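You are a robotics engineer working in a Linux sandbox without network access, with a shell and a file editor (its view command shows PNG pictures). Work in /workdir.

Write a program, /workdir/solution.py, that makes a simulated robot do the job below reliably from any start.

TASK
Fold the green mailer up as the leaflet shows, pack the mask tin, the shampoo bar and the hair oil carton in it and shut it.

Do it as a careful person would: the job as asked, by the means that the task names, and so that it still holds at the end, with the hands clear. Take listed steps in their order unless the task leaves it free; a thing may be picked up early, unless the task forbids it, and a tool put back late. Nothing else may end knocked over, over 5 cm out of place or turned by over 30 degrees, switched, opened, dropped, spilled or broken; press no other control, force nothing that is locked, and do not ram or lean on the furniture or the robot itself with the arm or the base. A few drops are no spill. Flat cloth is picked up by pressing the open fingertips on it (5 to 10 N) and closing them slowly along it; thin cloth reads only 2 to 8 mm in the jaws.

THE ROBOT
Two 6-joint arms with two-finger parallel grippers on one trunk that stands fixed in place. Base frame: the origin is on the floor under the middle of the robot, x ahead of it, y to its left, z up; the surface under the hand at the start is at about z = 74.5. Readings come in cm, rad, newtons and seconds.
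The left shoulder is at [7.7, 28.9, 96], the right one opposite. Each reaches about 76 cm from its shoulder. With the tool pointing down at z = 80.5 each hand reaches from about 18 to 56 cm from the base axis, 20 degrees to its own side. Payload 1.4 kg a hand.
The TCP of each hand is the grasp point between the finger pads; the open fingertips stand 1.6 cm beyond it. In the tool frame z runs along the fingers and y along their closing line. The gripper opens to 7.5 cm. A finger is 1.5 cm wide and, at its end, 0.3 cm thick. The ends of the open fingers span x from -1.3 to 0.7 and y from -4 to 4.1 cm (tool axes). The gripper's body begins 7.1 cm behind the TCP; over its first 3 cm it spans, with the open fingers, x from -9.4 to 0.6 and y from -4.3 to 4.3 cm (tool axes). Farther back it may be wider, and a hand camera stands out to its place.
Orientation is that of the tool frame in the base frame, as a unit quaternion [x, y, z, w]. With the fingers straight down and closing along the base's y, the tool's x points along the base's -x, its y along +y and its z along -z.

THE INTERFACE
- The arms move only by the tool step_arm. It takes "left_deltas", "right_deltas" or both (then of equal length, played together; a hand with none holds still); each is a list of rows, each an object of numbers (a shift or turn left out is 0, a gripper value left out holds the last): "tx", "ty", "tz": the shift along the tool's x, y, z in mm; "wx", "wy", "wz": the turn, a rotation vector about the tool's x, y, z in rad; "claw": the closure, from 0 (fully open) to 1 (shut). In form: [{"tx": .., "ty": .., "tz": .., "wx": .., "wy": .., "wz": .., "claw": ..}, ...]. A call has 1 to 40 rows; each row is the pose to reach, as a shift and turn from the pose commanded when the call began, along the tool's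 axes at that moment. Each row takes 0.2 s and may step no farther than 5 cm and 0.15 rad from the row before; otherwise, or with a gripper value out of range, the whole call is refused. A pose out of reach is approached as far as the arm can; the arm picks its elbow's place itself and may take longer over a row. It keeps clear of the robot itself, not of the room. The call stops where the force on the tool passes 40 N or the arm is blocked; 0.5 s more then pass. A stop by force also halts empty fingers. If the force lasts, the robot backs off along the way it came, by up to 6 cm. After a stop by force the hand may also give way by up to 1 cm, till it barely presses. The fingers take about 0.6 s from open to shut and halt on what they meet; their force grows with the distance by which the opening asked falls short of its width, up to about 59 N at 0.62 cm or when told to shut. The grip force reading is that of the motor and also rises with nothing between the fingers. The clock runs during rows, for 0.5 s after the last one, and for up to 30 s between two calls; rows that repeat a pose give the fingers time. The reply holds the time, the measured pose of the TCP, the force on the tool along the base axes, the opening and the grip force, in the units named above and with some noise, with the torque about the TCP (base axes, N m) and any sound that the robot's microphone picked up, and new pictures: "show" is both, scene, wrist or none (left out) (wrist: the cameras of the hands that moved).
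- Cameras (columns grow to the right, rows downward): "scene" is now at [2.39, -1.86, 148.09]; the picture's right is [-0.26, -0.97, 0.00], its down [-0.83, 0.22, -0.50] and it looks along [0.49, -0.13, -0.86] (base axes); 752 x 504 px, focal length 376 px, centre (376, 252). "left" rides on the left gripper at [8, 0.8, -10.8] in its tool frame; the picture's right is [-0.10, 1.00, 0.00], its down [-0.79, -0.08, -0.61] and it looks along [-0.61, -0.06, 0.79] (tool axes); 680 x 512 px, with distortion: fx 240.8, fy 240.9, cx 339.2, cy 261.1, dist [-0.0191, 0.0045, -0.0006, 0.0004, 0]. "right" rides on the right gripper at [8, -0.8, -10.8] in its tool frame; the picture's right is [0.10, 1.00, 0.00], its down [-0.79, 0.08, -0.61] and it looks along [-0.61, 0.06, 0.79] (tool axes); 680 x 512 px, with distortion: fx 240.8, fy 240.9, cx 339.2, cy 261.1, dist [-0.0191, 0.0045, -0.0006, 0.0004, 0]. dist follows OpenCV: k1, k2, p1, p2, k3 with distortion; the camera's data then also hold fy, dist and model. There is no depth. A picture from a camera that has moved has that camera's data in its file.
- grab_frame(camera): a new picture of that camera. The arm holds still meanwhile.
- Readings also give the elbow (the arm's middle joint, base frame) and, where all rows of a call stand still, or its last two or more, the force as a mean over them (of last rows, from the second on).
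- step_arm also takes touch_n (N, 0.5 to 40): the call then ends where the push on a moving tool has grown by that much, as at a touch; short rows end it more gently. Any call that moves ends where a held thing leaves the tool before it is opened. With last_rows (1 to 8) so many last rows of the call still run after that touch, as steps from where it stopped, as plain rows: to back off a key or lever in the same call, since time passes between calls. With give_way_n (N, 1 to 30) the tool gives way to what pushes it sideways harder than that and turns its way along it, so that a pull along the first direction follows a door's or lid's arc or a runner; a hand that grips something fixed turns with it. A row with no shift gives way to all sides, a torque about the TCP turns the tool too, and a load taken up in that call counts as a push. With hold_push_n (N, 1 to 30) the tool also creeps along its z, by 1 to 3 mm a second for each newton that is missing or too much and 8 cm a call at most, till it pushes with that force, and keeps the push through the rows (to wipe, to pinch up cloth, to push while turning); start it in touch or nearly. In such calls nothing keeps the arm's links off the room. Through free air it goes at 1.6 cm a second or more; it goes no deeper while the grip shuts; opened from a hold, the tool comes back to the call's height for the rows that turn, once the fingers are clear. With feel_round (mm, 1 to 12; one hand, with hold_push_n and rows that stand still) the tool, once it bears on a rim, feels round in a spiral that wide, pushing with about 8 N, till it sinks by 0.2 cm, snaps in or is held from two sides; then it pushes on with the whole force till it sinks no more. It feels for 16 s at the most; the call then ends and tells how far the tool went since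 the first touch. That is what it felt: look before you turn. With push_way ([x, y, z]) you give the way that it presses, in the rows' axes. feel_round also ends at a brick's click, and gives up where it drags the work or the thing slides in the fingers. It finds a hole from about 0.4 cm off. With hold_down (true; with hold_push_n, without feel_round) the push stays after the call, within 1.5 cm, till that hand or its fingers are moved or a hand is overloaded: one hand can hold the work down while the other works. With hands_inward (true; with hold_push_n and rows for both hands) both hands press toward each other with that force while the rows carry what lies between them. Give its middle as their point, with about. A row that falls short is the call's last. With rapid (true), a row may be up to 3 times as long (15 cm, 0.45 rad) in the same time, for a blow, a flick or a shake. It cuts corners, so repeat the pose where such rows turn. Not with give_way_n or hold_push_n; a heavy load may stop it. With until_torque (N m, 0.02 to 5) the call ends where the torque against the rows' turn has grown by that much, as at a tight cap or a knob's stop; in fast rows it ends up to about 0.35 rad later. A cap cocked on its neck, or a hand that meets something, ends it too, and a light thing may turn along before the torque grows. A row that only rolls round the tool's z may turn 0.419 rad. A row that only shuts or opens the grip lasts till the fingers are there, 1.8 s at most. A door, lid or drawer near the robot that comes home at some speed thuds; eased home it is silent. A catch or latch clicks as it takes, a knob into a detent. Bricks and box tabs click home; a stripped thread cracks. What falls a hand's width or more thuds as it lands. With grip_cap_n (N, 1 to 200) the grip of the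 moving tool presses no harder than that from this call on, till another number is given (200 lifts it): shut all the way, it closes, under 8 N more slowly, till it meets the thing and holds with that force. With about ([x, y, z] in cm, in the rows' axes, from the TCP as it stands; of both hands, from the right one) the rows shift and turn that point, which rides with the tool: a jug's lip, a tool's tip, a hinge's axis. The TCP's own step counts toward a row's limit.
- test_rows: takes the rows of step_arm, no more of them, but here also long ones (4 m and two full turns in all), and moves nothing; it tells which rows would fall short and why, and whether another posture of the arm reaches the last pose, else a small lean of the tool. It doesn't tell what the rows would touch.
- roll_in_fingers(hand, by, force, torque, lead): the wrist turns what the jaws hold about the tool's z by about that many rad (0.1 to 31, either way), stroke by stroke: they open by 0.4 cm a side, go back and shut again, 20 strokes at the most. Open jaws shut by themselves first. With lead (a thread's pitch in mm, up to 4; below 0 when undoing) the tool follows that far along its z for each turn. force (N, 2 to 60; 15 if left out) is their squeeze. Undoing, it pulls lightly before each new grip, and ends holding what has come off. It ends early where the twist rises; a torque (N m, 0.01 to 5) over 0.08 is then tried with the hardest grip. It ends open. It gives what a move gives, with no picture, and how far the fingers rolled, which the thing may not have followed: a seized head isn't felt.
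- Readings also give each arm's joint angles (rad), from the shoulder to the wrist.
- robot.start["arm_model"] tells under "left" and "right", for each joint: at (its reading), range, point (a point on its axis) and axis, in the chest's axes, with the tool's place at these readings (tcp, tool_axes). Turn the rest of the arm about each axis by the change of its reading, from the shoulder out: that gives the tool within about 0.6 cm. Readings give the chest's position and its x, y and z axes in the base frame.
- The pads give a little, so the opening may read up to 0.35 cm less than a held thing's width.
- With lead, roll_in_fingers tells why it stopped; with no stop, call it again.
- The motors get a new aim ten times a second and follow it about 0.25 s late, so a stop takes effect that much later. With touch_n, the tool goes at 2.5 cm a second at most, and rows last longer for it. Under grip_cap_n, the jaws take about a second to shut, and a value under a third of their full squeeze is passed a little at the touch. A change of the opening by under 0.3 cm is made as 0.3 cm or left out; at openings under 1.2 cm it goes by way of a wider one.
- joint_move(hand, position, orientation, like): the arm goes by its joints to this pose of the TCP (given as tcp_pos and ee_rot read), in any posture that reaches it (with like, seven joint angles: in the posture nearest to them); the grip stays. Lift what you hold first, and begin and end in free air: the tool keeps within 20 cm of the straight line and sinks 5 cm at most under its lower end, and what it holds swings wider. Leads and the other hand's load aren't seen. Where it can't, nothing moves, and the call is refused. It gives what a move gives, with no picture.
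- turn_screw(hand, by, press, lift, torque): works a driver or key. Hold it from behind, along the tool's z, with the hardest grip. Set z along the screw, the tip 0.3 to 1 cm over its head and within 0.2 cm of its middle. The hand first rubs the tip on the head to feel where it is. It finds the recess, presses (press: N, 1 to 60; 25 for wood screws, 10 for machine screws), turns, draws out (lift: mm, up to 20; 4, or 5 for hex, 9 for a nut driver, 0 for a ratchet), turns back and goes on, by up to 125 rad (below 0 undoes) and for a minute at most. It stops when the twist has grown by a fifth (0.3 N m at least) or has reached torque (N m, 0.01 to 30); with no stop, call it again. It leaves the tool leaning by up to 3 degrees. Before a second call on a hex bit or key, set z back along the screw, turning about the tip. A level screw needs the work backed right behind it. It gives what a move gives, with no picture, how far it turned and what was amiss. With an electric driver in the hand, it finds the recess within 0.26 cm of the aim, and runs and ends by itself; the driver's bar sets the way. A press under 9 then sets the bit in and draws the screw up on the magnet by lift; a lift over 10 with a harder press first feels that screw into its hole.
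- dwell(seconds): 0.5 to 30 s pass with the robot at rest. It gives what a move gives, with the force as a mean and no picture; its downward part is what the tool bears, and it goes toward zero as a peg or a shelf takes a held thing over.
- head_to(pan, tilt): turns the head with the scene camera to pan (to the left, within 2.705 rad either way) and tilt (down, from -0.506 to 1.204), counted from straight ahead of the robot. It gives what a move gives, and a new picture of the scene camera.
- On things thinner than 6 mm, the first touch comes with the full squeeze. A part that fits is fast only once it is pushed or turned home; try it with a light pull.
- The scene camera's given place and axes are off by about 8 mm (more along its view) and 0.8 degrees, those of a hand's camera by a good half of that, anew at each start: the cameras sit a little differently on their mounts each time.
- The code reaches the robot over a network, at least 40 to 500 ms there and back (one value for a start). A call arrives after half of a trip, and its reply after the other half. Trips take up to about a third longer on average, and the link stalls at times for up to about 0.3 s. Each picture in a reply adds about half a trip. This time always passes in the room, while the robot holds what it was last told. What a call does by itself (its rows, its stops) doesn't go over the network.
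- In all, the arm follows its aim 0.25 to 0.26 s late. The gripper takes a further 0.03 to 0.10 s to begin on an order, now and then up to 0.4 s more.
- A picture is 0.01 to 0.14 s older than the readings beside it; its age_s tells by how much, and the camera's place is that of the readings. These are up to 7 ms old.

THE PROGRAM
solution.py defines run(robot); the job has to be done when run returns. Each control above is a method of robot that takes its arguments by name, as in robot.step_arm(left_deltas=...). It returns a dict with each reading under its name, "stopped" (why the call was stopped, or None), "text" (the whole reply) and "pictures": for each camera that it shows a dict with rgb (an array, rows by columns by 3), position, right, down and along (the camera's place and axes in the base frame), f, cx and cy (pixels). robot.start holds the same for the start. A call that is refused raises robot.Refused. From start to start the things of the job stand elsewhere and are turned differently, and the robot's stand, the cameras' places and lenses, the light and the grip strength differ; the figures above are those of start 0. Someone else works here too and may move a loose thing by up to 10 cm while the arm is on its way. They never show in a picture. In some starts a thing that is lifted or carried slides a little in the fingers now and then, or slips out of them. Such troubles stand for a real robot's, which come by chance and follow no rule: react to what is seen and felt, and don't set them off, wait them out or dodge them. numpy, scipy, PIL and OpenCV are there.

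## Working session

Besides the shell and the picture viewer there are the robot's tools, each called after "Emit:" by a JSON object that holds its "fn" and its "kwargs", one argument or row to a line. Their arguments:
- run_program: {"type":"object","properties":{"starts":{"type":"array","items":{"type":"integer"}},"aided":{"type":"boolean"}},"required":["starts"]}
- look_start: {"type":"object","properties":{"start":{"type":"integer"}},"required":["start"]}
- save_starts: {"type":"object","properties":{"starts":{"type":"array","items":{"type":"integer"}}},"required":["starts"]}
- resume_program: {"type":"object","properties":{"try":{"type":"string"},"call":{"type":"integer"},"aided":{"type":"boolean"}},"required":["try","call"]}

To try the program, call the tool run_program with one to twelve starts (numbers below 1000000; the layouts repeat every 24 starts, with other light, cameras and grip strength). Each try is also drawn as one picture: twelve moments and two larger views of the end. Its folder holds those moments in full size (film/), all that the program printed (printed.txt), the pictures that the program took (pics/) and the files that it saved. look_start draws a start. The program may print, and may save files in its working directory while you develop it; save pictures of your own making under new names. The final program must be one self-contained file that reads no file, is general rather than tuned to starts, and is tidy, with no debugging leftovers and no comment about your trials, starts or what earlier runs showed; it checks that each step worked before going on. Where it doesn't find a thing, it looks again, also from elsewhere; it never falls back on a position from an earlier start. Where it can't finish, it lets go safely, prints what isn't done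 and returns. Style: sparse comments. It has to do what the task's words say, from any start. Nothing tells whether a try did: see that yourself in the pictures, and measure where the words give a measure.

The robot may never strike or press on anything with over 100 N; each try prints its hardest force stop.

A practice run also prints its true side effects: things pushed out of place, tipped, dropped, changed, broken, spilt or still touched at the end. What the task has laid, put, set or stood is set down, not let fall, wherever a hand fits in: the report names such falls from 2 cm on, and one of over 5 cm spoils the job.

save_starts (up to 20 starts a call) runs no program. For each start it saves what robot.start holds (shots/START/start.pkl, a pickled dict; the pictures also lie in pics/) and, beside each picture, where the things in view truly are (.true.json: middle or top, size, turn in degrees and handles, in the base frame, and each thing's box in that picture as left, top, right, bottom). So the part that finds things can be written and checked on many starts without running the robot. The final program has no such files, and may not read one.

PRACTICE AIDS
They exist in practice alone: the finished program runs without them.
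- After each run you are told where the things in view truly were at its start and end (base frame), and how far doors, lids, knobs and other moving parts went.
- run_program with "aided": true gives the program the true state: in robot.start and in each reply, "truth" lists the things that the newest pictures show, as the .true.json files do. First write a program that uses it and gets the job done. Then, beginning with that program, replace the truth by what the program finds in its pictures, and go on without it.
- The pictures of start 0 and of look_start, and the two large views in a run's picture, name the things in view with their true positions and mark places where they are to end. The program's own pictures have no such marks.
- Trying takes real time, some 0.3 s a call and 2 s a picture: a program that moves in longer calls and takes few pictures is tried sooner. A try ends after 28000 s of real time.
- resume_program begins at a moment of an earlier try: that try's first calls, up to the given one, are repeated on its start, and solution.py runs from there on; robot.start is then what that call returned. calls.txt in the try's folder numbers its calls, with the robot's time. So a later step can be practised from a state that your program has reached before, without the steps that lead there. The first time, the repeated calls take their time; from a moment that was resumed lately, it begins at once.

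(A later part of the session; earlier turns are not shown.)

```bash
cd /workdir && cat dev/b_view.py dev/c_arms.py
```

```text
# ---------------------------------------------------------------- pictures

class View:
    """A picture with its camera: T takes camera axes (right, down, along) into the base frame."""

    def __init__(self, pic):
        self.rgb = np.asarray(pic['rgb'])
        U, _, V = np.linalg.svd(np.column_stack([pic['right'], pic['down'], pic['along']]))
        self.T = self.given = pose(pic['position'], U @ V)
        self.f = np.array([pic['f'], pic.get('fy', pic['f'])])
        self.c = np.array([pic['cx'], pic['cy']])
        self.dist = np.array(pic.get('dist', np.zeros(5)), float)
        im = self.rgb.astype(np.float32)
        self.green = im[..., 1] - im[..., 0]
        self.tint = self.green / (im.sum(2) + 30)

    def pixels(self, P):
        z = np.maximum(P[..., 2], 1e-3)
        x, y = np.clip(P[..., 0] / z, -2.2, 2.2), np.clip(P[..., 1] / z, -2.2, 2.2)
        k1, k2, p1, p2, k3 = self.dist
        r2 = x * x + y * y
        g = 1 + r2 * (k1 + r2 * (k2 + r2 * k3))
        return np.stack([x * g + 2 * p1 * x * y + p2 * (r2 + 2 * x * x),
                         y * g + p1 * (r2 + 2 * y * y) + 2 * p2 * x * y], -1) * self.f + self.c

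    def project(self, pts):
        return self.pixels(apply(inv(self.T), pts))

    def rays(self, uv):
        K = np.array([[self.f[0], 0, self.c[0]], [0, self.f[1], self.c[1]], [0, 0, 1]])
        xy = cv2.undistortPoints(np.asarray(uv, float).reshape(-1, 1, 2), K, self.dist).reshape(-1, 2)
        return np.c_[xy, np.ones(len(xy))] @ self.T[:3, :3].T

    def on_level(self, uv, z):
        d = self.rays(uv)
        return self.T[:3, 3] + d * ((z - self.T[2, 3]) / d[:, 2:])

    def sample(self, image, pts, outside=0.0):
        uv = self.project(pts).astype(np.float32)
        return cv2.remap(image, uv[..., 0], uv[..., 1], cv2.INTER_LINEAR, borderValue=(outside,) * 4)

    @cached_property
    def tones(self):
        """Log red over green, green over blue and brightness, each less that of the table's wood."""
        L = np.log(cv2.GaussianBlur(self.rgb.astype(np.float32), (0, 0), 0.6) + 6)
        tones = np.dstack([L[..., 0] - L[..., 1], L[..., 1] - L[..., 2], L[..., 1]])
        seen = self.sample(tones, level(np.arange(28, 70), np.arange(-45, 45))).reshape(-1, 3)
        wood = seen[(seen[:, 0] > 0.05) & (seen[:, 2] > 4.2)]
        return tones - (np.median(wood, axis=0) if len(wood) > 20 else np.float32([0.17, 0.26, 5.1]))


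def level(xs, ys, z=TABLE):
    return np.stack(np.broadcast_arrays(xs[:, None], ys[None], z), -1).astype(float)


# ---------------------------------------------------------------- the flat blank

RIGHT_HALF = [
    [(1.2, -11.95), (9.3, -11.95)], [(9.8, -11.68), (12.14, -11.68), (14.77, -10.2), (14.77, -6.5)],
    [(14.9, -5.82), (16.0, -5.82)], [(16.9, -5.39), (23, -5.1), (23, -4.2)], [(23, -1.8), (23, 1.8)],
    [(23, 4.2), (23, 5.1), (16.9, 5.39)], [(16, 5.82), (14.9, 5.82)],
    [(14.77, 6.5), (14.77, 10.2), (12.14, 11.68), (10.3, 11.68)],
    [(10, 12.55), (11, 13.11), (12, 13.99), (13, 15.18), (14.14, 16.91), (14.14, 20.46), (9, 22.28)],
    [(8.28, 23.3), (8.28, 26.47), (8.11, 27.33), (7.62, 28.06), (6.89, 28.55), (6.03, 28.72), (0, 28.72)]]
SILHOUETTE = np.array([(x, y, 0) for x, y in both_halves(sum(RIGHT_HALF, []))])


def blank_outline():
    pts, ways = [], []
    for run in RIGHT_HALF:
        for a, b in zip(np.array(run), np.array(run[1:])):
            n = int(np.ceil(np.linalg.norm(b - a) / 0.3))
            pts += list(a + (np.arange(n)[:, None] + 0.5) / n * (b - a))
            ways += [unit([(b - a)[1], (a - b)[0]])] * n
    pts, ways = np.c_[pts, np.full(len(pts), HALF_BOARD)], np.c_[ways, np.zeros(len(ways))]
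    return np.r_[pts, pts * [-1, 1, 1]], np.r_[ways, ways * [-1, 1, 1]]


def outline_hits(view, C, reach):
    """Where green turns to wood across the outline, for the mailer at C in camera axes."""
    P, N = blank_outline()
    uv = view.pixels(apply(C, P))
    t = view.pixels(apply(C, P + 0.05 * np.cross(EZ, N))) - uv
    n = t[:, ::-1] * [1, -1] / (np.linalg.norm(t, axis=1, keepdims=True) + 1e-9)
    n *= np.sign(((view.pixels(apply(C, P + 0.05 * N)) - uv) * n).sum(1, keepdims=True))
    s = np.arange(-reach - 4, reach + 4.01, 0.5)
    Q = (uv[:, None] + s[None, :, None] * n[:, None]).T[::-1]
    green, tint = (map_coordinates(im, Q, order=1, cval=np.nan).T for im in (view.green, view.tint))
    drop = -gaussian_filter1d(np.nan_to_num(green), 1.5, axis=1, order=1)
    score = np.zeros_like(drop)
    score[:, 8:-8] = (tint[:, :-16] > 0.06) & (tint[:, 16:] < -0.025)
    score *= drop * (1 - 0.5 * np.abs(s) / (reach + 4))
    i, k = np.arange(len(P)), np.clip(score.argmax(1), 1, len(s) - 2)
    a, b, c = drop[i, k - 1], drop[i, k], drop[i, k + 1]
    off = s[k] + 0.5 * np.clip(0.5 * (a - c) / (a - 2 * b + c - 1e-9), -1, 1)
    good = (score[i, k] > 1.2) & (apply(C, P)[:, 2] > 2)
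    return P[good], (uv + off[:, None] * n)[good], n[good]


def fit_blank(view, M, reaches=(40, 25, 15, 8, 5, 3, 3)):
    """The flat blank's pose in camera axes, refined from M, and that fit's information matrix; or None."""
    C = inv(view.T) @ M
    for reach in reaches:
        P, hits, n = outline_hits(view, C, reach)
        if len(P) < 80:
            return None
        for _ in range(3):
            def misses(x):
                return ((view.pixels(apply(small(x) @ C, P)) - hits) * n).sum(1)
            r = misses(np.zeros(6))
            J = np.array([(misses(1e-4 * e) - r) / 1e-4 for e in np.eye(6)]).T
            w = 1 / (1 + (r / max(0.6, reach / 4)) ** 2)
            H = J.T @ (J * w[:, None])
            C = small(-np.linalg.solve(H + np.diag([1, 1, 1, 0.12, 0.12, 0.12]) * (reach / 3) ** 2, J.T @ (w * r))) @ C
    return (C, H) if np.mean(np.abs(r) < 0.7) > 0.8 else None


def search_blank(view):
    """The flat blank's rough pose, from its silhouette at any heading; or None."""
    cell = 0.5
    grid = level(np.arange(-15, 110, cell), np.arange(-75, 75, cell))
    tint = view.sample(view.tint, grid)
    votes = (tint > 0.06).astype(np.float32) - (tint < -0.04)
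    half, best = 62, (0, None)
    for yaw in range(0, 360, 3):
        shape = np.zeros((2 * half + 1, 2 * half + 1), np.uint8)
        corners = (SILHOUETTE @ rot(EZ, yaw).T)[:, :2] / cell + half
        cv2.fillPoly(shape, [np.round(corners[:, ::-1] * 16).astype(np.int32)], 1, shift=4)
        _, score, _, (j, i) = cv2.minMaxLoc(cv2.matchTemplate(votes, shape.astype(np.float32), cv2.TM_CCORR))
        if score / shape.sum() > best[0]:
            best = score / shape.sum(), lying(*grid[i + half, j + half, :2], yaw)
    return best[1] if best[0] > 0.6 else None


# ---------------------------------------------------------------- the table

def first_step(tones, places):
    """The first place at which the wood suddenly gives way to something paler or darker, else the last one."""
    rows = np.ma.median(np.ma.masked_invalid(tones), axis=1).filled(np.nan)
    wood = np.c_[rows[:, 0] + rows[:, 1], rows[:, 2]] / [0.11, 0.3]
    drop = np.nan_to_num(np.minimum(wood[:-5], wood[1:-4]) - np.maximum(wood[4:-1], wood[5:])).max(1)
    return places[np.argmax(drop > 1) + 3] if drop.max() > 1 else places[-1]


class Table:
    """The table's free part: its front edge, its ends, and points on the leaflet that stands at the back."""

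    def __init__(self, view, M):
        def wood(xs, ys, least=-np.inf):
            grid = level(xs, ys)
            tones = view.sample(view.tones, grid, np.nan)
            blank = np.zeros(grid.shape[:2], np.uint8)
            corners = (apply(M, SILHOUETTE)[:, :2] - grid[0, 0, :2]) / (grid[1, 1] - grid[0, 0])[:2]
            cv2.fillPoly(blank, [np.int32(corners[:, ::-1])], 1)
            return np.where(((cv2.dilate(blank, np.ones((5, 5))) > 0) | (tones[..., 2] < least))[..., None], np.nan, tones)
        xs, ys = np.arange(45, 14, -0.5), np.arange(-40, 40, 0.5)
        self.front = first_step(wood(xs, ys), xs)
        xs, ys = np.arange(self.front + 2, self.front + 60, 0.5), np.arange(36, 70, 0.5)
        self.left, self.right = (first_step(wood(xs, s * ys, -0.7).swapaxes(0, 1), s * ys) for s in (1, -1))
        xs, ys = np.arange(55, 105, 0.5), np.arange(max(self.right, -55) + 2, 55, 0.5)
        pale = cv2.morphologyEx((wood(xs, ys)[..., :2].sum(-1) < -0.24).astype(np.uint8), cv2.MORPH_CLOSE, np.ones((3, 3)))
        pale = cv2.morphologyEx(pale, cv2.MORPH_OPEN, np.ones((21, 21)), borderValue=0)
        foot = np.c_[xs[pale.argmax(0)], ys][pale.any(0)][::3] if pale.any() else np.c_[np.full(len(ys), self.front + 48), ys][::3]
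        self.back = foot[:, 0].min()
        self.leaflet = np.array([(*p, TABLE + z) for p in foot for z in np.arange(0, 30, 2.5)])

    def room(self, points, radius=0.0):
        """How far points keep from the walls that may stand at the table's ends."""
        return np.min(np.minimum(self.left - points[..., 1], points[..., 1] - self.right) - radius)


# ---------------------------------------------------------------- moving

def tool(tip, z, x, finger=0.0):
    """The tool pose with fingers along z and camera toward x that puts a fingertip (at y = finger) on a point."""
    z = unit(z)
    x = unit(x - z * np.dot(x, z))
    R = np.column_stack([x, np.cross(z, x), z])
    return pose(tip - R @ [0, finger, TIP], R)


def lever(hand, q, point):
    """Joint torques (N m) for each newton of a force at a point given in tool axes."""
    T, p, axes = chain(hand, q)
    return np.cross(axes, apply(T, point) - p) / 100


class Aim:
    """A true tool pose, with the opening and the force that the tool is to exert at a point of its own."""

    def __init__(self, T, width=None, push=(0, 0, 0), point=(0, 0, TIP)):
        self.T, self.width, self.push, self.point = T, width, np.array(push, float), np.array(point, float)

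    def toward(self, other, s):
        width = self.width if other.width is None else self.width + s * (other.width - self.width)
        return Aim(blend(self.T, other.T, s), width, self.push + s * (other.push - self.push), other.point if other.push.any() else self.point)

    def but(self, **changes):
        return Aim(**{**vars(self), **changes})


def aside(hand):
    return Aim(pose([30, 34 * SIDE[hand], 95], DOWN), 7.5)


def lookout(hand):
    """A place out of the head camera's way from which the hand's camera sees the mailer past its fingers."""
    s = SIDE[hand]
    way = np.array([cosd(62), -s * sind(62), 0])
    return Aim(tool(np.array([33, 24 * s, 100]), way * sind(40) - EZ * cosd(40), -way))


class Arm:
    """One arm: what was asked of it, and the soft joints between an order and the true pose."""

    def __init__(self, hand, reply):
        self.hand, self.cal, self.reply = hand, Calibration(hand), reply
        self.sent = read_pose(reply, hand)
        self.slack, self.trim = np.zeros(6), np.zeros(6)
        self.aim = Aim(self.at(), 7.5)

    def read(self):
        return joints(self.hand, read_pose(self.reply, self.hand))[0]

    def strain(self):
        return STIFFNESS * (self.read() - joints(self.hand, self.sent)[0] + self.slack + self.trim)

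    def true_joints(self):
        q = self.read()
        return q + self.cal.slip(weight_torques(self.hand, q) + self.strain(), self.slack)

    def at(self):
        return self.cal.stand() @ chain(self.hand, self.true_joints())[0]

    def solve(self, T):
        return joints(self.hand, inv(self.cal.stand()) @ T)

    def width(self):
        return self.reply[self.hand + '_width']

    def exerts(self):
        weigh = 1 / (STIFFNESS * FRICTION)
        return np.linalg.lstsq(lever(self.hand, self.read(), self.aim.point) * weigh[:, None], -self.strain() * weigh, rcond=None)[0]

    def motors(self, aim):
        q, room = self.solve(aim.T)
        load = -lever(self.hand, q, aim.point) @ aim.push
        return q - self.cal.slip(weight_torques(self.hand, q) + load, self.slack) - load / STIFFNESS, room

    def room(self, aim):
        q, room = self.motors(aim)
        return room if room < 0 else min(room, joints(self.hand, chain(self.hand, q)[0])[1])

    def way(self, aims, step):
        rows, last = [], self.aim
        for aim in aims:
            aim = aim if isinstance(aim, Aim) else Aim(aim)
            d, a = gap(*(chain(self.hand, self.motors(x)[0])[0] for x in (last, aim)))
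            squeeze = 0 if aim.width is None else abs(aim.width - last.width)
            n = int(np.ceil(max(d / step, a / min(6.5, 4 * step), squeeze / (2 * step), 1)))
            rows += [last.toward(aim, (k + 1) / n) for k in range(n)]
            last = rows[-1]
        return rows

    def rows(self, aims):
        """The rows of one call that lead through the aims."""
        start, before, out = inv(self.sent), self.solve(self.aim.T)[0], []
        for self.aim in aims:
            q = self.solve(self.aim.T)[0]
            self.slack = np.clip(self.slack + 2 * (q - before), -FRICTION, FRICTION)
            self.trim = self.trim * np.exp(-np.abs(q - before).max() / 0.3)
            self.sent, before = chain(self.hand, self.motors(self.aim)[0] + self.slack + self.trim)[0], q
            D = start @ self.sent
            values = np.r_[D[:3, 3] * 10, rotvec(D[:3, :3]), np.clip(1 - self.aim.width / 7.5, 0, 1)]
            out.append(dict(zip(('tx', 'ty', 'tz', 'wx', 'wy', 'wz', 'claw'), values.tolist())))
        return out


class Rig:
    """The robot, moved and read in true base coordinates."""

    def __init__(self, robot):
        self.robot, self.arm = robot, {h: Arm(h, robot.start) for h in HANDS}
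        self.scene_seat, self.clicks = np.eye(4), 0
        self.table, self.things, self.load = None, [], None
        self.note(robot.start)

    def note(self, reply):
        self.reply = self.arm['left'].reply = self.arm['right'].reply = reply
        self.clicks += str(reply.get('heard')).count('click')

    def look(self, camera):
        view = View(self.robot.grab_frame(camera=camera)['pictures'][camera])
        if camera == 'scene':
            view.T = view.given @ self.scene_seat
        else:
            arm = self.arm[camera]
            view.read, view.slack = read_pose(self.reply, camera), arm.slack
            view.T = arm.at() @ inv(view.read) @ view.given @ arm.cal.seat()
        return view

    def clear(self, hand, aims, floor=-np.inf):
        """Whether a way is within reach and keeps off the other arm, the robot's top plate and a floor level."""
        arm, other = self.arm[hand], self.arm[OTHER[hand]]
        rest = capsules(other.hand, other.aim.T, other.aim.width)
        for row in arm.way(aims, 4):
            parts = capsules(hand, row.T, row.width)
            if arm.room(row) < 0.02 or arm_gap(parts, rest) < 1.5 or slab_gap(parts) < 2 or lowest(parts) < floor:
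                return False
        return True

    def wall_gap(self, parts):
        return min(slab_gap(parts) - 0.5, self.table.room(np.array(parts[:2]), parts[2]) - 1)

    def obstacles(self, box, but=None):
        return np.vstack([box.cloud(), self.table.leaflet] + [thing.cloud() for thing in self.things if thing is not but])

    def route(self, hand, goal, points):
        """Aims that lead to a goal around the given points, the other arm, the table and the walls."""
        arm, other = self.arm[hand], self.arm[OTHER[hand]]
        rest, width = capsules(other.hand, other.aim.T, other.aim.width), max(arm.aim.width, arm.width())
        stand, rng, nearest = arm.cal.stand(), np.random.default_rng(0), cKDTree(points)

        def gaps(q):
            T = stand @ chain(hand, q)[0]
            parts, load = capsules(hand, T, width), apply(T, [[0, 0, TIP]] if self.load is None else self.load)
            floor = min(load[:, 2].min(), lowest(parts) + 0.3) - TABLE
            things = min(point_gaps(T, width, parts, points).min(), nearest.query(load)[0].min())
            return T, np.array([things, floor, self.wall_gap(parts), arm_gap(parts, rest), 40 * arm.solve(T)[1] - 2])
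        ends = [arm.solve(T)[0] for T in (arm.aim.T, goal.T)]
        funnels = [gaps(q) for q in ends]
        if arm.room(goal) < -0.01:
            raise Trouble(f'a place is out of the {hand} arm\'s reach')

        def free(p, q):
            for s in rng.permutation(np.linspace(0, 1, int(np.abs((q - p) * [50, 50, 40, 28, 22, 10]).max() / 1.5) + 3)[1:]):
                T, now = gaps(p + s * (q - p))
                if (now < np.min([np.minimum(at - 0.15 + 0.25 * gap(T, E)[0], 2) for E, at in funnels], axis=0)).any():
                    return False
            return True

        def ends_tree(q):
            T = stand @ chain(hand, q)[0]
            exits = [arm.solve(shifted(T, d))[0] for d in (-7 * T[:3, 2], 7 * EZ, 14 * EZ)]
            return [[q]] + [[q, p] for p in exits if free(q, p)]
        path = ends if free(*ends) else None
        trees = [] if path else [ends_tree(q) for q in ends]
        for k in range(0 if path else 1500):
            middle = ends[0] + rng.random() * (ends[1] - ends[0]) + rng.normal(size=6) * min(0.5, 0.15 + k / 400)
            links = [min(tree, key=lambda way: np.abs(way[-1] - middle).sum()) for tree in trees]
            reached = [free(way[-1], middle) for way in links]
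            if all(reached):
                path = links[0] + [middle] + links[1][::-1]
                break
            for tree, way, joined in zip(trees, links, reached):
                tree += [way + [middle]] * joined
        if not path:
            raise Trouble(f'there is no free way for the {hand} hand')
        for _ in range(40 if len(path) > 2 else 0):
            (i, u), (j, v) = (divmod(s, 1) for s in np.sort(rng.uniform(0, len(path) - 1, 2)))
            p, q = (path[int(n)] + w * (path[int(n) + 1] - path[int(n)]) for n, w in ((i, u), (j, v)))
            if i < j and free(p, q):
                path = path[:int(i) + 1] + [p, q] + path[int(j) + 1:]
        line = np.vstack([np.linspace(p, q, 12)[1:] for p, q in zip(path, path[1:])])
        aims, last = [], arm.aim.T
        for T, ahead in zip(*(stand @ chain(hand, part)[0] for part in (line[:-1], line[1:]))):
            if np.max(np.array(gap(last, ahead)) / [3.5, 6]) > 1:
                aims.append(Aim(T))
                last = T
        return aims + [goal.but(width=None)]

    def travel(self, hand, goal, box, but=None):
        aim = self.arm[hand].aim
        if goal.width is not None and goal.width < aim.width:
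            self.go(hand, aim.but(width=goal.width), step=4, grip=200)
        self.go(hand, *self.route(hand, goal, self.obstacles(box, but)), goal, step=4)

    def park(self, box, *hands):
        for hand in hands or sorted(HANDS, key=lambda h: -self.arm[h].aim.T[2, 3]):
            if gap(self.arm[hand].aim.T, lookout(hand).T)[0] > 0.1:
                self.travel(hand, lookout(hand), box)

    def move(self, step=2.5, grip=None, **aims):
        """Takes one or both arms through their aims."""
        ways = {h: self.arm[h].way(a if isinstance(a, list) else [a], step) for h, a in aims.items()}
        for hand, way in ways.items():
            if min(map(self.arm[hand].room, way)) < -0.01:
                raise Trouble(f'a move is out of the {hand} arm\'s reach')
        while ways:
            count, start = min(40, max(map(len, ways.values()))), {h: self.arm[h].aim for h in HANDS}
            parts = {h: (way + way[-1:] * count)[:count] for h, way in ways.items()}
            rows = {h + '_deltas': self.arm[h].rows(part) for h, part in parts.items()}
            self.note(self.robot.step_arm(**rows, **({'grip_cap_n': grip} if grip else {})))
            why = self.reply['stopped'] or 'out of reach' * ('out of reach' in self.reply['text'])
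            if not why:
                ways = {h: way[count:] for h, way in ways.items() if way[count:]}
                continue
            log('STOP', self.reply['t'], why)
            for arm in self.arm.values():
                arm.sent = read_pose(self.reply, arm.hand)
                arm.aim = Aim(arm.at(), arm.aim.width)
            if 'left the tool' not in why or self.load is not None:
                raise Trouble(why)
            done = int(re.search(r'row (\d+)', why)[1]) - 1
            left = {h: ways[h][min(done, len(ways[h]) - 1):] if h in ways else [start[h]] for h in HANDS}
            ways = {h: self.arm[h].way(way[:1], step) + way[1:] for h, way in left.items()}

    def go(self, hand, *aims, step=2.5, grip=None):
        self.move(step, grip, **{hand: list(aims)})

    def follow(self, hand, *aims, step=0.7, limit=5):
        """Goes through the aims in short calls, each of which pushes harder by what the last one fell short."""
        arm, extra = self.arm[hand], np.zeros(3)
        for aim in arm.way(aims, step):
            self.go(hand, aim.but(push=aim.push + extra))
            J = lever(hand, arm.read(), aim.point)
            short = (apply(aim.T, aim.point) - apply(arm.at(), aim.point)) / 100
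            extra = np.clip(extra + 0.5 * np.linalg.solve(J.T @ (J / STIFFNESS[:, None]), short), -limit, limit)

    def wait(self, seconds):
        self.note(self.robot.dwell(seconds=seconds))

    def settle(self, *hands, within=0.08):
        """Works off what the joints' friction has left of the way, in free air."""
        for _ in range(3):
            off = [h for h in hands if np.linalg.norm(apply(self.arm[h].at(), [0, 0, TIP]) - apply(self.arm[h].aim.T, [0, 0, TIP])) > within]
            if not off:
                return
            for h in off:
                arm = self.arm[h]
                miss = np.clip(arm.solve(arm.aim.T)[0] - arm.true_joints(), -0.02, 0.02)
                arm.trim += 0.8 * miss
                arm.slack = np.clip(arm.slack + 2 * miss, -FRICTION, FRICTION)
            self.move(**{h: self.arm[h].aim for h in off})
```

```bash
cd /workdir && cat dev/d_calib.py dev/e_arrange.py dev/j_job.py dev/x_dev.py dev/e1.py
```

```text
# ---------------------------------------------------------------- calibration on the flat blank

def solve_calibration(cals, sightings, fingers, M):
    """Fits both arms and the blank's place to the hand cameras' sightings of the blank and of their own fingers."""
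    data = {}
    for hand in HANDS:
        rows = []
        for view, C, H in sightings[hand]:
            q = joints(hand, view.read)[0]
            spread = np.linalg.inv(H) * 0.4 ** 2 + np.diag([0.05] * 3 + [0.09] * 3) ** 2
            rows.append((q, weight_torques(hand, q), view.slack, inv(view.read) @ view.given, C, np.linalg.inv(np.linalg.cholesky(spread))))
        data[hand] = [np.array(column) for column in zip(*rows)]

    def misses(x):
        cals['left'].x, cals['right'].x = x[:24], x[24:48]
        out = [(x[:48] - np.tile(Calibration.PRIOR, 2)) / np.tile(Calibration.SPREAD, 2)]
        for hand, cal in cals.items():
            q, torques, slack, mount, C, weigh = data[hand]
            tips, pixels = fingers[hand]
            E = C @ inv(lying(*x[48:])) @ cal.stand() @ chain(hand, q + cal.slip(torques, slack))[0] @ mount @ cal.seat()
            out.append((weigh @ np.c_[E[:, :3, 3], np.degrees(rotvec(E[:, :3, :3]))][..., None]).ravel())
            out.append((sightings[hand][0][0].pixels(apply(inv(mount[0] @ cal.seat()), tips)) - pixels).ravel() / 0.5)
        return np.concatenate(out)

    x = np.r_[cals['left'].x, cals['right'].x, M[:2, 3], heading(M)]
    for k in range(12):
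        r = misses(x)
        J = np.array([(misses(x + 1e-5 * e) - r) / 1e-5 for e in np.eye(len(x))]).T
        w = (1 + (r / (30 if k < 3 else 2.5)) ** 2) ** -0.5
        x = x - np.linalg.lstsq(J * w[:, None], r * w, rcond=None)[0]
    return lying(*x[48:]), np.median(np.abs(misses(x)[48:]))


def finger_ends(width):
    return np.array([[0.58, -width / 2 - 0.18, 1.58], [0.58, width / 2 + 0.18, 1.58]])


def fingertip_pixels(light, guess):
    """The end of each dark finger near its guessed pixel, in a picture of brightness."""
    found = []
    for u, v in np.round(guess).astype(int):
        patch = cv2.resize(light[v - 30:v + 40, u - 35:u + 35].astype(np.float32), None, fx=6, fy=6, interpolation=cv2.INTER_CUBIC)
        dark, bright = np.percentile(patch, 5), np.median(patch[:120])
        for _ in range(2):
            _, labels = cv2.connectedComponents((patch < (dark + bright) / 2).astype(np.uint8))
            rows, cols = np.nonzero(labels == np.bincount(labels[-1], labels[-1] > 0).argmax())
            top, col = rows.min(), cols[rows < rows.min() + 9].mean()
            bright = np.median(patch[max(0, top - 30):max(1, top - 10), max(0, int(col) - 20):int(col) + 20])
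        found.append([u - 35 + (col + 0.5) / 6 - 0.5, v - 30 + top / 6 - 0.5])
    return np.array(found)


def viewpoints(rig, hand, M):
    """Varied poses above the blank from which the hand's camera sees much of it."""
    s, arm, rng = SIDE[hand], rig.arm[hand], np.random.default_rng(0)
    view = rig.look(hand)
    mount, outline = inv(arm.at()) @ view.T, apply(M, blank_outline()[0])
    for k in range(3000):
        if k % 3:
            R = rot(EZ, -s * rng.uniform(-40, 120)) @ rot(EY, rng.uniform(-45, 25)) @ rot(EX, rng.uniform(-40, 40)) @ DOWN
        else:
            R = rot(EX, -s * rng.uniform(30, 55)) @ rot(EZ, -s * rng.uniform(-90, 110)) @ DOWN
        T = pose([rng.uniform(32, 52), s * rng.uniform(-12, 24), rng.uniform(82, 90)], R)
        P = apply(inv(T @ mount), outline)
        uv = view.pixels(P)
        seen = (P[:, 2] > 4) & (np.linalg.norm(P, axis=1) < 38) & (uv > 15).all(1) & (uv < [665, 330]).all(1)
        if seen.mean() > 0.4 and arm.room(Aim(T)) > 0.1 and gap(T, arm.aim.T)[1] > 25 and rig.clear(hand, [T], floor=TABLE + 4.5):
            yield T


def find_blank(view):
    """The flat blank's pose in camera axes, or None."""
    M = search_blank(view)
    fit = None if M is None else fit_blank(view, M, (8, 5, 3, 3))
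    return fit[0] if fit else None


def calibrate(rig, count=14):
    """Calibrates both arms and all cameras on the flat blank. Returns its pose, or None if it was moved meanwhile."""
    scene = rig.look('scene')
    seen, sightings, fingers = find_blank(scene), {h: [] for h in HANDS}, {}
    if seen is None:
        return None
    M = lying(*(scene.T @ seen)[:2, 3], heading(scene.T @ seen))
    for hand in HANDS:
        for _, T in zip(range(2 * count), viewpoints(rig, hand, M)):
            rig.go(hand, Aim(T, 7.5), step=4)
            view = rig.look(hand)
            fit = fit_blank(view, M)
            sightings[hand] += [(view, *fit)] if fit else []
            if len(sightings[hand]) == count:
                break
        rig.go(hand, aside(hand), step=4)
        if len(sightings[hand]) < count // 2:
            return None
        view, tips = sightings[hand][0][0], finger_ends(rig.arm[hand].width())
        light = np.percentile([sighting[0].rgb.max(2) for sighting in sightings[hand]], 75, axis=0)
        fingers[hand] = tips, fingertip_pixels(light, view.pixels(apply(inv(view.given) @ view.read, tips)))
    again = find_blank(rig.look('scene'))
    if again is None or gap(seen, again)[0] > 0.4:
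        return None
    fitted, miss = solve_calibration({h: rig.arm[h].cal for h in HANDS}, sightings, fingers, M)
    log('calibration', M[:2, 3], heading(M), round(miss, 2), [len(v) for v in sightings.values()])
    rig.scene_seat = inv(scene.given) @ M @ inv(again)
    for arm in rig.arm.values():
        arm.cal.frame = M @ inv(fitted)
        arm.aim = Aim(arm.at(), arm.aim.width)
    return M


# ---------------------------------------------------------------- laying the blank straight

PIVOT = pose((0, 4.5, 0))


def work_places(table):
    """Where the mailer is worked on: first with its lid to the left, then with its front wall to the robot."""
    x, y = min(44, table.back - 27.5), max(0, table.right + 52)
    return lying(x, y - 8, 0), lying(x, y, -90)


def turning(M, goal, table, share):
    """The flat blank's pose part of the way to a goal, kept off the leaflet and the wall."""
    T = blend(M @ PIVOT, goal @ PIVOT, share) @ inv(PIVOT)
    rim = apply(T, SILHOUETTE)
    return shifted(T, [min(0, table.back - 2.5 - rim[:, 0].max()), max(0, table.right + 2.5 - rim[:, 1].min()), 0])


def rectangle(x0, x1, y0, y1):
    return np.array([(x0, y0, 0), (x1, y0, 0), (x1, y1, 0), (x0, y1, 0)])


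def swept_areas(M, table):
    """Outlines of where the mailer and the hands will pass close over the table."""
    across, facing = work_places(table)
    shares = np.linspace(0, 1, 25)
    return ([apply(T, SILHOUETTE) for T in [M] + [turning(M, across, table, s) for s in shares]]
            + [apply(blend(across, facing, s), rectangle(-24, 24, -8, 9)) for s in shares[::2]]
            + [apply(across, rectangle(-5, 13, -18, 38)), apply(facing, rectangle(-37, 37, -9, 11))])


def distance_from(areas, points):
    outlines = [area[:, :2].astype(np.float32) for area in areas]
    return np.array([min(-cv2.pointPolygonTest(outline, p[:2], True) for outline in outlines) for p in np.asarray(points).tolist()])


def from_shoulder(hand, point):
    """The level distance and the way from a shoulder to a point."""
    d = np.array([point[0] - 6, point[1] - 30 * SIDE[hand], 0])
    return np.linalg.norm(d), unit(d)


def fingertip(hand, tip, push=(0, 0, 0), roll=0):
    """Shut fingers on a point, leaning back toward the shoulder as far as the reach asks for."""
    distance, way = from_shoulder(hand, tip)
    lean = np.interp(distance, [40, 60, 72], [0, 34, 60])
    z = way * sind(lean) - EZ * cosd(lean)
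    return Aim(tool(tip, z, rot(z, roll) @ -way), 0, push)


def drag(rig, tracks, force, roll=0):
    """Presses the fingertips on what lies under the starts of their tracks and draws it along them."""
    def each(aims):
        return {hand: [fingertip(hand, *aim, roll=roll) for aim in aims(track)] for hand, track in tracks.items()}
    down = -force * EZ
    rig.move(2, **each(lambda track: [(track[0] + 0.8 * EZ,)]))
    rig.move(0.7, **each(lambda track: [(track[0],), (track[0], down)]
                         + [(b, down + 0.38 * force * unit(b - a + 1e-6)) for a, b in zip(track, track[1:])] + [(track[-1], down)]))
    rig.move(1.5, **each(lambda track: [(track[-1],), (track[-1] + 5 * EZ,)]))


def slide_blank(rig, box, goal):
    """Turns and slides the flat blank toward a goal, as far as one stroke of both hands goes."""
    share = min(1, 56 / max(gap(box.M, goal)[1], 1))
    stages = [box.M] + [turning(box.M, goal, rig.table, s) for s in np.linspace(0, share, 7)[1:]]
    tracks = {}
    for hand in HANDS:
        spot = apply(inv(stages[3]), (stages[3] @ PIVOT)[:3, 3] + (0, 10 * SIDE[hand], HALF_BOARD))
        tracks[hand] = [apply(T, spot) for T in stages]
        rig.travel(hand, fingertip(hand, tracks[hand][0] + 5 * EZ), box)
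    confirm(rig, 'right', box)
    drag(rig, tracks, 6)
    return Mailer(stages[-1], box.angle)


# ---------------------------------------------------------------- the job

EAR_SET = 76


def near(A, B, distance, angle):
    return gap(A, B)[0] < distance and gap(A, B)[1] < angle


class Job:
    """The steps in the leaflet's order, each tried until the cameras show that it has worked."""

    def __init__(self, robot):
        self.rig, self.box = Rig(robot), None
        self.things = self.rig.things = new_things()

    def get_ready(self):
        rig = self.rig
        rig.note(rig.robot.head_to(pan=0, tilt=1.05))
        rig.move(4, **{hand: aside(hand) for hand in HANDS})
        for _ in range(3):
            M = calibrate(rig)
            if M is not None:
                self.box, rig.table = Mailer(M), Table(rig.look('scene'), M)
                return
        raise Trouble('the flat mailer is not to be seen')

    def find_things(self, things):
        """Looks for the things from where the hands are, and then from elsewhere."""
        rig, table, views = self.rig, self.rig.table, []
        low, high = np.array([table.front, table.right]) + 4, np.array([table.back + 6, min(table.left, 60)]) - 4
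        for station in (None, aside, lookout):
            if station:
                if all(near(rig.arm[hand].aim.T, station(hand).T, 1, 5) for hand in HANDS):
                    continue
                for hand in HANDS:
                    rig.travel(hand, station(hand), self.box)
            views += [rig.look(camera) for camera in ('scene',) + HANDS]
            found = [(thing, locate(thing, views, (low + high) / 2, (high - low) / 2)) for thing in things]
            for thing, T in found:
                thing.T = thing.T if T is None else T
                thing.T = shifted(T, 0.3 * EZ) if T is not None and in_mailer(self.box, thing) else thing.T
            things = [thing for thing, T in found if T is None]
            if not things:
                return
        raise Trouble(f'the {things[0].name} is not to be seen')

    def let_go(self):
        """Takes the load off both hands, opens them a little and draws them back."""
        rig, rig.load = self.rig, None
        for hand, arm in rig.arm.items():
            if not near(arm.aim.T, lookout(hand).T, 1, 5):
                rig.go(hand, Aim(arm.at(), min(7.5, arm.width() + 1.5)), grip=200)
        for hand, arm in rig.arm.items():
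            T = arm.aim.T
            exits = [Aim(shifted(T, d)) for d in (-7 * T[:3, 2], -4 * T[:3, 2] + 3 * EZ, 5 * EZ)]
            exits = [aim for aim in exits if arm.room(aim) > 0.02 and rig.wall_gap(capsules(hand, aim.T, arm.aim.width)) > 0]
            if exits and T[2, 3] < 98.5:
                rig.go(hand, exits[0], step=1.2)

    def until(self, what, done, step, *args, tries=3, thing=None):
        """Repeats a step, with the hands clear and a fresh look after each try, until it is done."""
        for _ in range(tries):
            if done():
                return
            log('==', what, self.rig.reply['t'])
            try:
                self.box = step(self.rig, self.box, *args) or self.box
            except Trouble as trouble:
                log('TROUBLE', trouble)
                self.let_go()
                self.box = observe(self.rig, self.box, wide=True)
            self.rig.park(self.box)
            self.box = observe(self.rig, self.box)
            if thing:
                self.find_things([thing])
            checkpoint(self, what)
        if not done():
            raise Trouble(f'could not {what}')

    def folded(self, least, *names):
        return lambda: all(self.box.angle[name] > least for name in names)

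    def lay_straight(self):
        areas, across = swept_areas(self.box.M, self.rig.table), work_places(self.rig.table)[0]

        def out_of_the_way(thing):
            return distance_from(areas, apply(thing.T, thing.outline())).min() > 1
        for thing in sorted(self.things, key=lambda thing: -abs(thing.T[1, 3])):
            self.until(f'set the {thing.name} aside', lambda: out_of_the_way(thing), set_aside, thing, areas, tries=5, thing=thing)
        self.until('lay the blank straight', lambda: near(self.box.M, across, 2, 5), slide_blank, across, tries=8)

    def fold_tray(self):
        until, folded, facing = self.until, self.folded, work_places(self.rig.table)[1]
        until('lift the front wall', folded(6, 'front'), start_front_wall, tries=8)
        until('raise the front wall', lambda: folded(28, 'front')() or folded(25, 'back')(), raise_front_wall)
        until('fold the back wall up', lambda: folded(62, 'back')() or folded(50, 'front', 'back')(), fold_back_wall)
        until('fold the front wall up', folded(50, 'front'), stand_front_wall)
        until('turn the mailer to the front', lambda: near(self.box.M, facing, 2, 5), shift_mailer, facing, tries=5)
        for s in (-1, 1):
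            until('fold the ears in', folded(EAR_SET, ('back ear', s), ('front ear', s)), fold_ears, s)
        for s in (-1, 1):
            until('roll a side wall in', folded(75, ('outer', s), ('top', s), ('inner', s)), fold_side, s, tries=1)

    def pack(self):
        def in_place(thing):
            return np.linalg.norm((self.box.M @ thing.slot - thing.T)[:2, 3]) < 1.5
        for thing in self.things:
            if thing is self.things[-1] and not in_place(thing):
                spread_things(self.rig, self.box, thing)
            self.until(f'pack the {thing.name}', lambda: in_place(thing), pack, thing, tries=5, thing=thing)

    def shut(self):
        until, folded = self.until, self.folded
        for s in (1, -1):
            until('fold a wing of the lid in', folded(86, ('wing', s)), fold_wing, s)
        until('fold the tuck flap in', folded(45, 'tuck'), fold_tuck)
        until('shut the lid', folded(84, 'lid'), close_lid, tries=1)


import pickle, time, os
np.set_printoptions(precision=2, suppress=True, linewidth=200)
LOG = open('log.txt', 'w')
def log(*a):
    print(*a, file=LOG, flush=True)

DEV = dict(G=np.eye(4), n=0, calls=0, rec=True, seen=None)
_note = Rig.note
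def noting(self, reply):
    _note(self, reply)
    for k, v in reply.items():
        if not re.match(r'(left|right)_|(left|right) joints|chest|head pan|t$|text|stopped|pictures|truth|arm_model|taken|stops so far', k): log('EXTRA', reply['t'], k, v)
Rig.note = noting

class Spy:
    """Counts calls and gathers the truth."""
    def __init__(self, robot):
        self.robot, self.start, self.truth = robot, robot.start, {}
    def __getattr__(self, name):
        def call(**k):
            r = getattr(self.robot, name)(**k)
            DEV['calls'] += 1
            if name == 'grab_frame': self.truth.update({t['name']: t for t in r.get('truth') or []})
            return r
        return call

def report(A, hand, tag='', M=np.eye(4)):
    arm = A.arm[hand]
    D, C = inv(M) @ arm.at(), inv(M) @ arm.aim.T
    p = apply(C, arm.aim.point)
    log('  ', tag, hand[0], 'err', (apply(D, arm.aim.point) - p).round(1), 'F', (arm.exerts() @ M[:3, :3]).round(0), 'w', arm.width(), A.reply['stopped'] or '')

def short(n):
    return ''.join(w[0] for w in n.split()[2:]).upper() if n != 'green mailer lid' else 'lid'

NAMES = dict(FW='front', BW='back', lid='lid', TF='tuck')
for c, s in (('L', -1), ('R', 1)):
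    NAMES.update({c + 'OW': ('outer', s), c + 'WT': ('top', s), c + 'IW': ('inner', s), c + 'FE': ('front ear', s), c + 'BE': ('back ear', s), c + 'LW': ('wing', s)})

def show(T, tag):
    d = {short(t['name']): round(t['now']) for t in T.values() if 'now' in t}
    m = T.get('green mailer')
    old = DEV['seen'] or {}
    log('     ', tag, *([m['centre'][:2], m['yaw']] + [f"tilt {m['tilt']}"] * (m['tilt'] > 0) if m else []), ' '.join(f'{k}={v}' for k, v in sorted(d.items()) if abs(v - old.get(k, 0)) > 1))
    DEV['seen'] = {**old, **{k: v for k, v in d.items() if abs(v - old.get(k, 0)) > 1}}

def truth(A, tag='', cam='scene'):
    if not AIDED: return
    A.robot.truth = {}
    A.robot.grab_frame(camera=cam)
    show(A.robot.truth, tag)

def truth_box(T, box):
    m = T.get('green mailer')
    M = DEV['G'] @ lying(*m['centre'][:2], m['yaw']) if m else box.M
    return Mailer(M, {**box.angle, **{NAMES[short(t['name'])]: t['now'] for t in T.values() if 'now' in t}})

def record(A, tag, cams, box, **more):
    A.robot.truth = {}
    views = {c: A.look(c) for c in cams}
    DEV['n'] += 1
    if DEV['rec']:
        pickle.dump(dict(views={c: dict(T=v.T, f=v.f, c=v.c, dist=v.dist, png=cv2.imencode('.png', v.rgb)[1]) for c, v in views.items()}, truth=A.robot.truth, G=DEV['G'],
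                     arms={h: (a.at(), a.width()) for h, a in A.arm.items()}, tag=tag, prior=(box.M, box.angle), things=[t.T for t in A.things], **more), open(f"rec_{DEV['n']:03d}.pkl", 'wb'))
    return views, A.robot.truth

def observe(A, box, wide=False):
    _, T = record(A, 'observe', ('scene',) + HANDS, box)
    show(T, f"obs{DEV['n']}")
    return truth_box(T, box)

def confirm(A, hand, box):
    _, T = record(A, 'confirm', (hand,), box)
    if gap(truth_box(T, box).M, box.M)[0] > 1.2: raise Moved('the mailer has been moved')

def held(A, hand, thing, G):
    _, T = record(A, 'held', (hand,), Mailer(np.eye(4)), name=thing.name, grip=G)
    t = T.get(thing.name)
    if t: log('      held off', (apply(inv(A.arm[hand].at() @ inv(G)), apply(DEV['G'], t['centre'])) - thing.size[2] / 2 * EZ).round(1), 'tilt', t['tilt'])

def checkpoint(job, what):
    A = job.rig
    state = dict(arms={h: dict(x=a.cal.x, frame=a.cal.frame, sent=a.sent, slack=a.slack, trim=a.trim, aim=vars(a.aim)) for h, a in A.arm.items()}, seat=A.scene_seat,
                 table=vars(A.table), things=[t.T for t in job.things], box=(job.box.M, job.box.angle), dev=DEV)
    pickle.dump(state, open(f"cp_{DEV['calls']}.pkl", 'wb'))
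    T = A.robot.truth
    if what.startswith(('set', 'pack', 'ready')):
        log('      things', *[f"{th.name.split()[-1]} {th.T[:2, 3].round(1)} e{(th.T[:2, 3] - apply(DEV['G'], T[th.name]['centre'])[:2]).round(1)}" for th in job.things if th.name in T])
    log('   cp', DEV['calls'])

def restore(job, path):
    d, A = pickle.load(open('/workdir/runs/' + path + '.pkl', 'rb')), job.rig
    for h, a in A.arm.items():
        s = d['arms'][h]
        a.cal.x, a.cal.frame, a.sent, a.slack, a.trim, a.aim = s['x'], s['frame'], s['sent'], s['slack'], s['trim'], Aim(**s['aim'])
    A.scene_seat, A.table, job.box = d['seat'], Table.__new__(Table), Mailer(*d['box'])
    vars(A.table).update(d['table'])
    for th, T in zip(job.things, d['things']): th.T = T
    DEV.update(d['dev']); DEV['seen'] = None

def begin(job):
    job.get_ready()
    t = job.rig.table
    log('table', t.front, t.back, t.right, t.left)
    m = job.rig.robot.truth.get('green mailer')
    if m: DEV['G'] = job.box.M @ inv(lying(*m['centre'][:2], m['yaw']))
    job.find_things(job.things)
    checkpoint(job, 'ready')

def gaps(A, hand, aim, box, skip=()):
    w = aim.width if aim.width is not None else A.arm[hand].aim.width
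    parts = capsules(hand, aim.T, w)
    g = {n: point_gaps(aim.T, w, parts, box.cloud([n])).min() for n in PANELS if n not in skip}
    o = A.arm[OTHER[hand]]
    near = ' '.join(f"{n if isinstance(n, str) else n[0] + '+-'[n[1] < 0]}={v:.1f}" for n, v in sorted(g.items(), key=lambda e: e[1])[:3])
    return f'room {A.arm[hand].room(aim):.2f} slab {slab_gap(parts):.1f} low {lowest(parts) - TABLE:.1f} arm {arm_gap(parts, capsules(o.hand, o.aim.T, o.aim.width)):.1f} | {near}'

AIDED = True
def guarded(robot, *steps):
    global AIDED
    AIDED = 'truth' in robot.start
    job = Job(Spy(robot))
    try:
        for step in steps: step(job)
        log('FINISHED', job.rig.reply['t'])
    except Exception:
        import traceback
        log('FAILED', job.rig.reply['t'], traceback.format_exc(limit=-3))


def run(robot):
    guarded(robot, begin, Job.lay_straight, Job.fold_tray, Job.pack, Job.shut)
```

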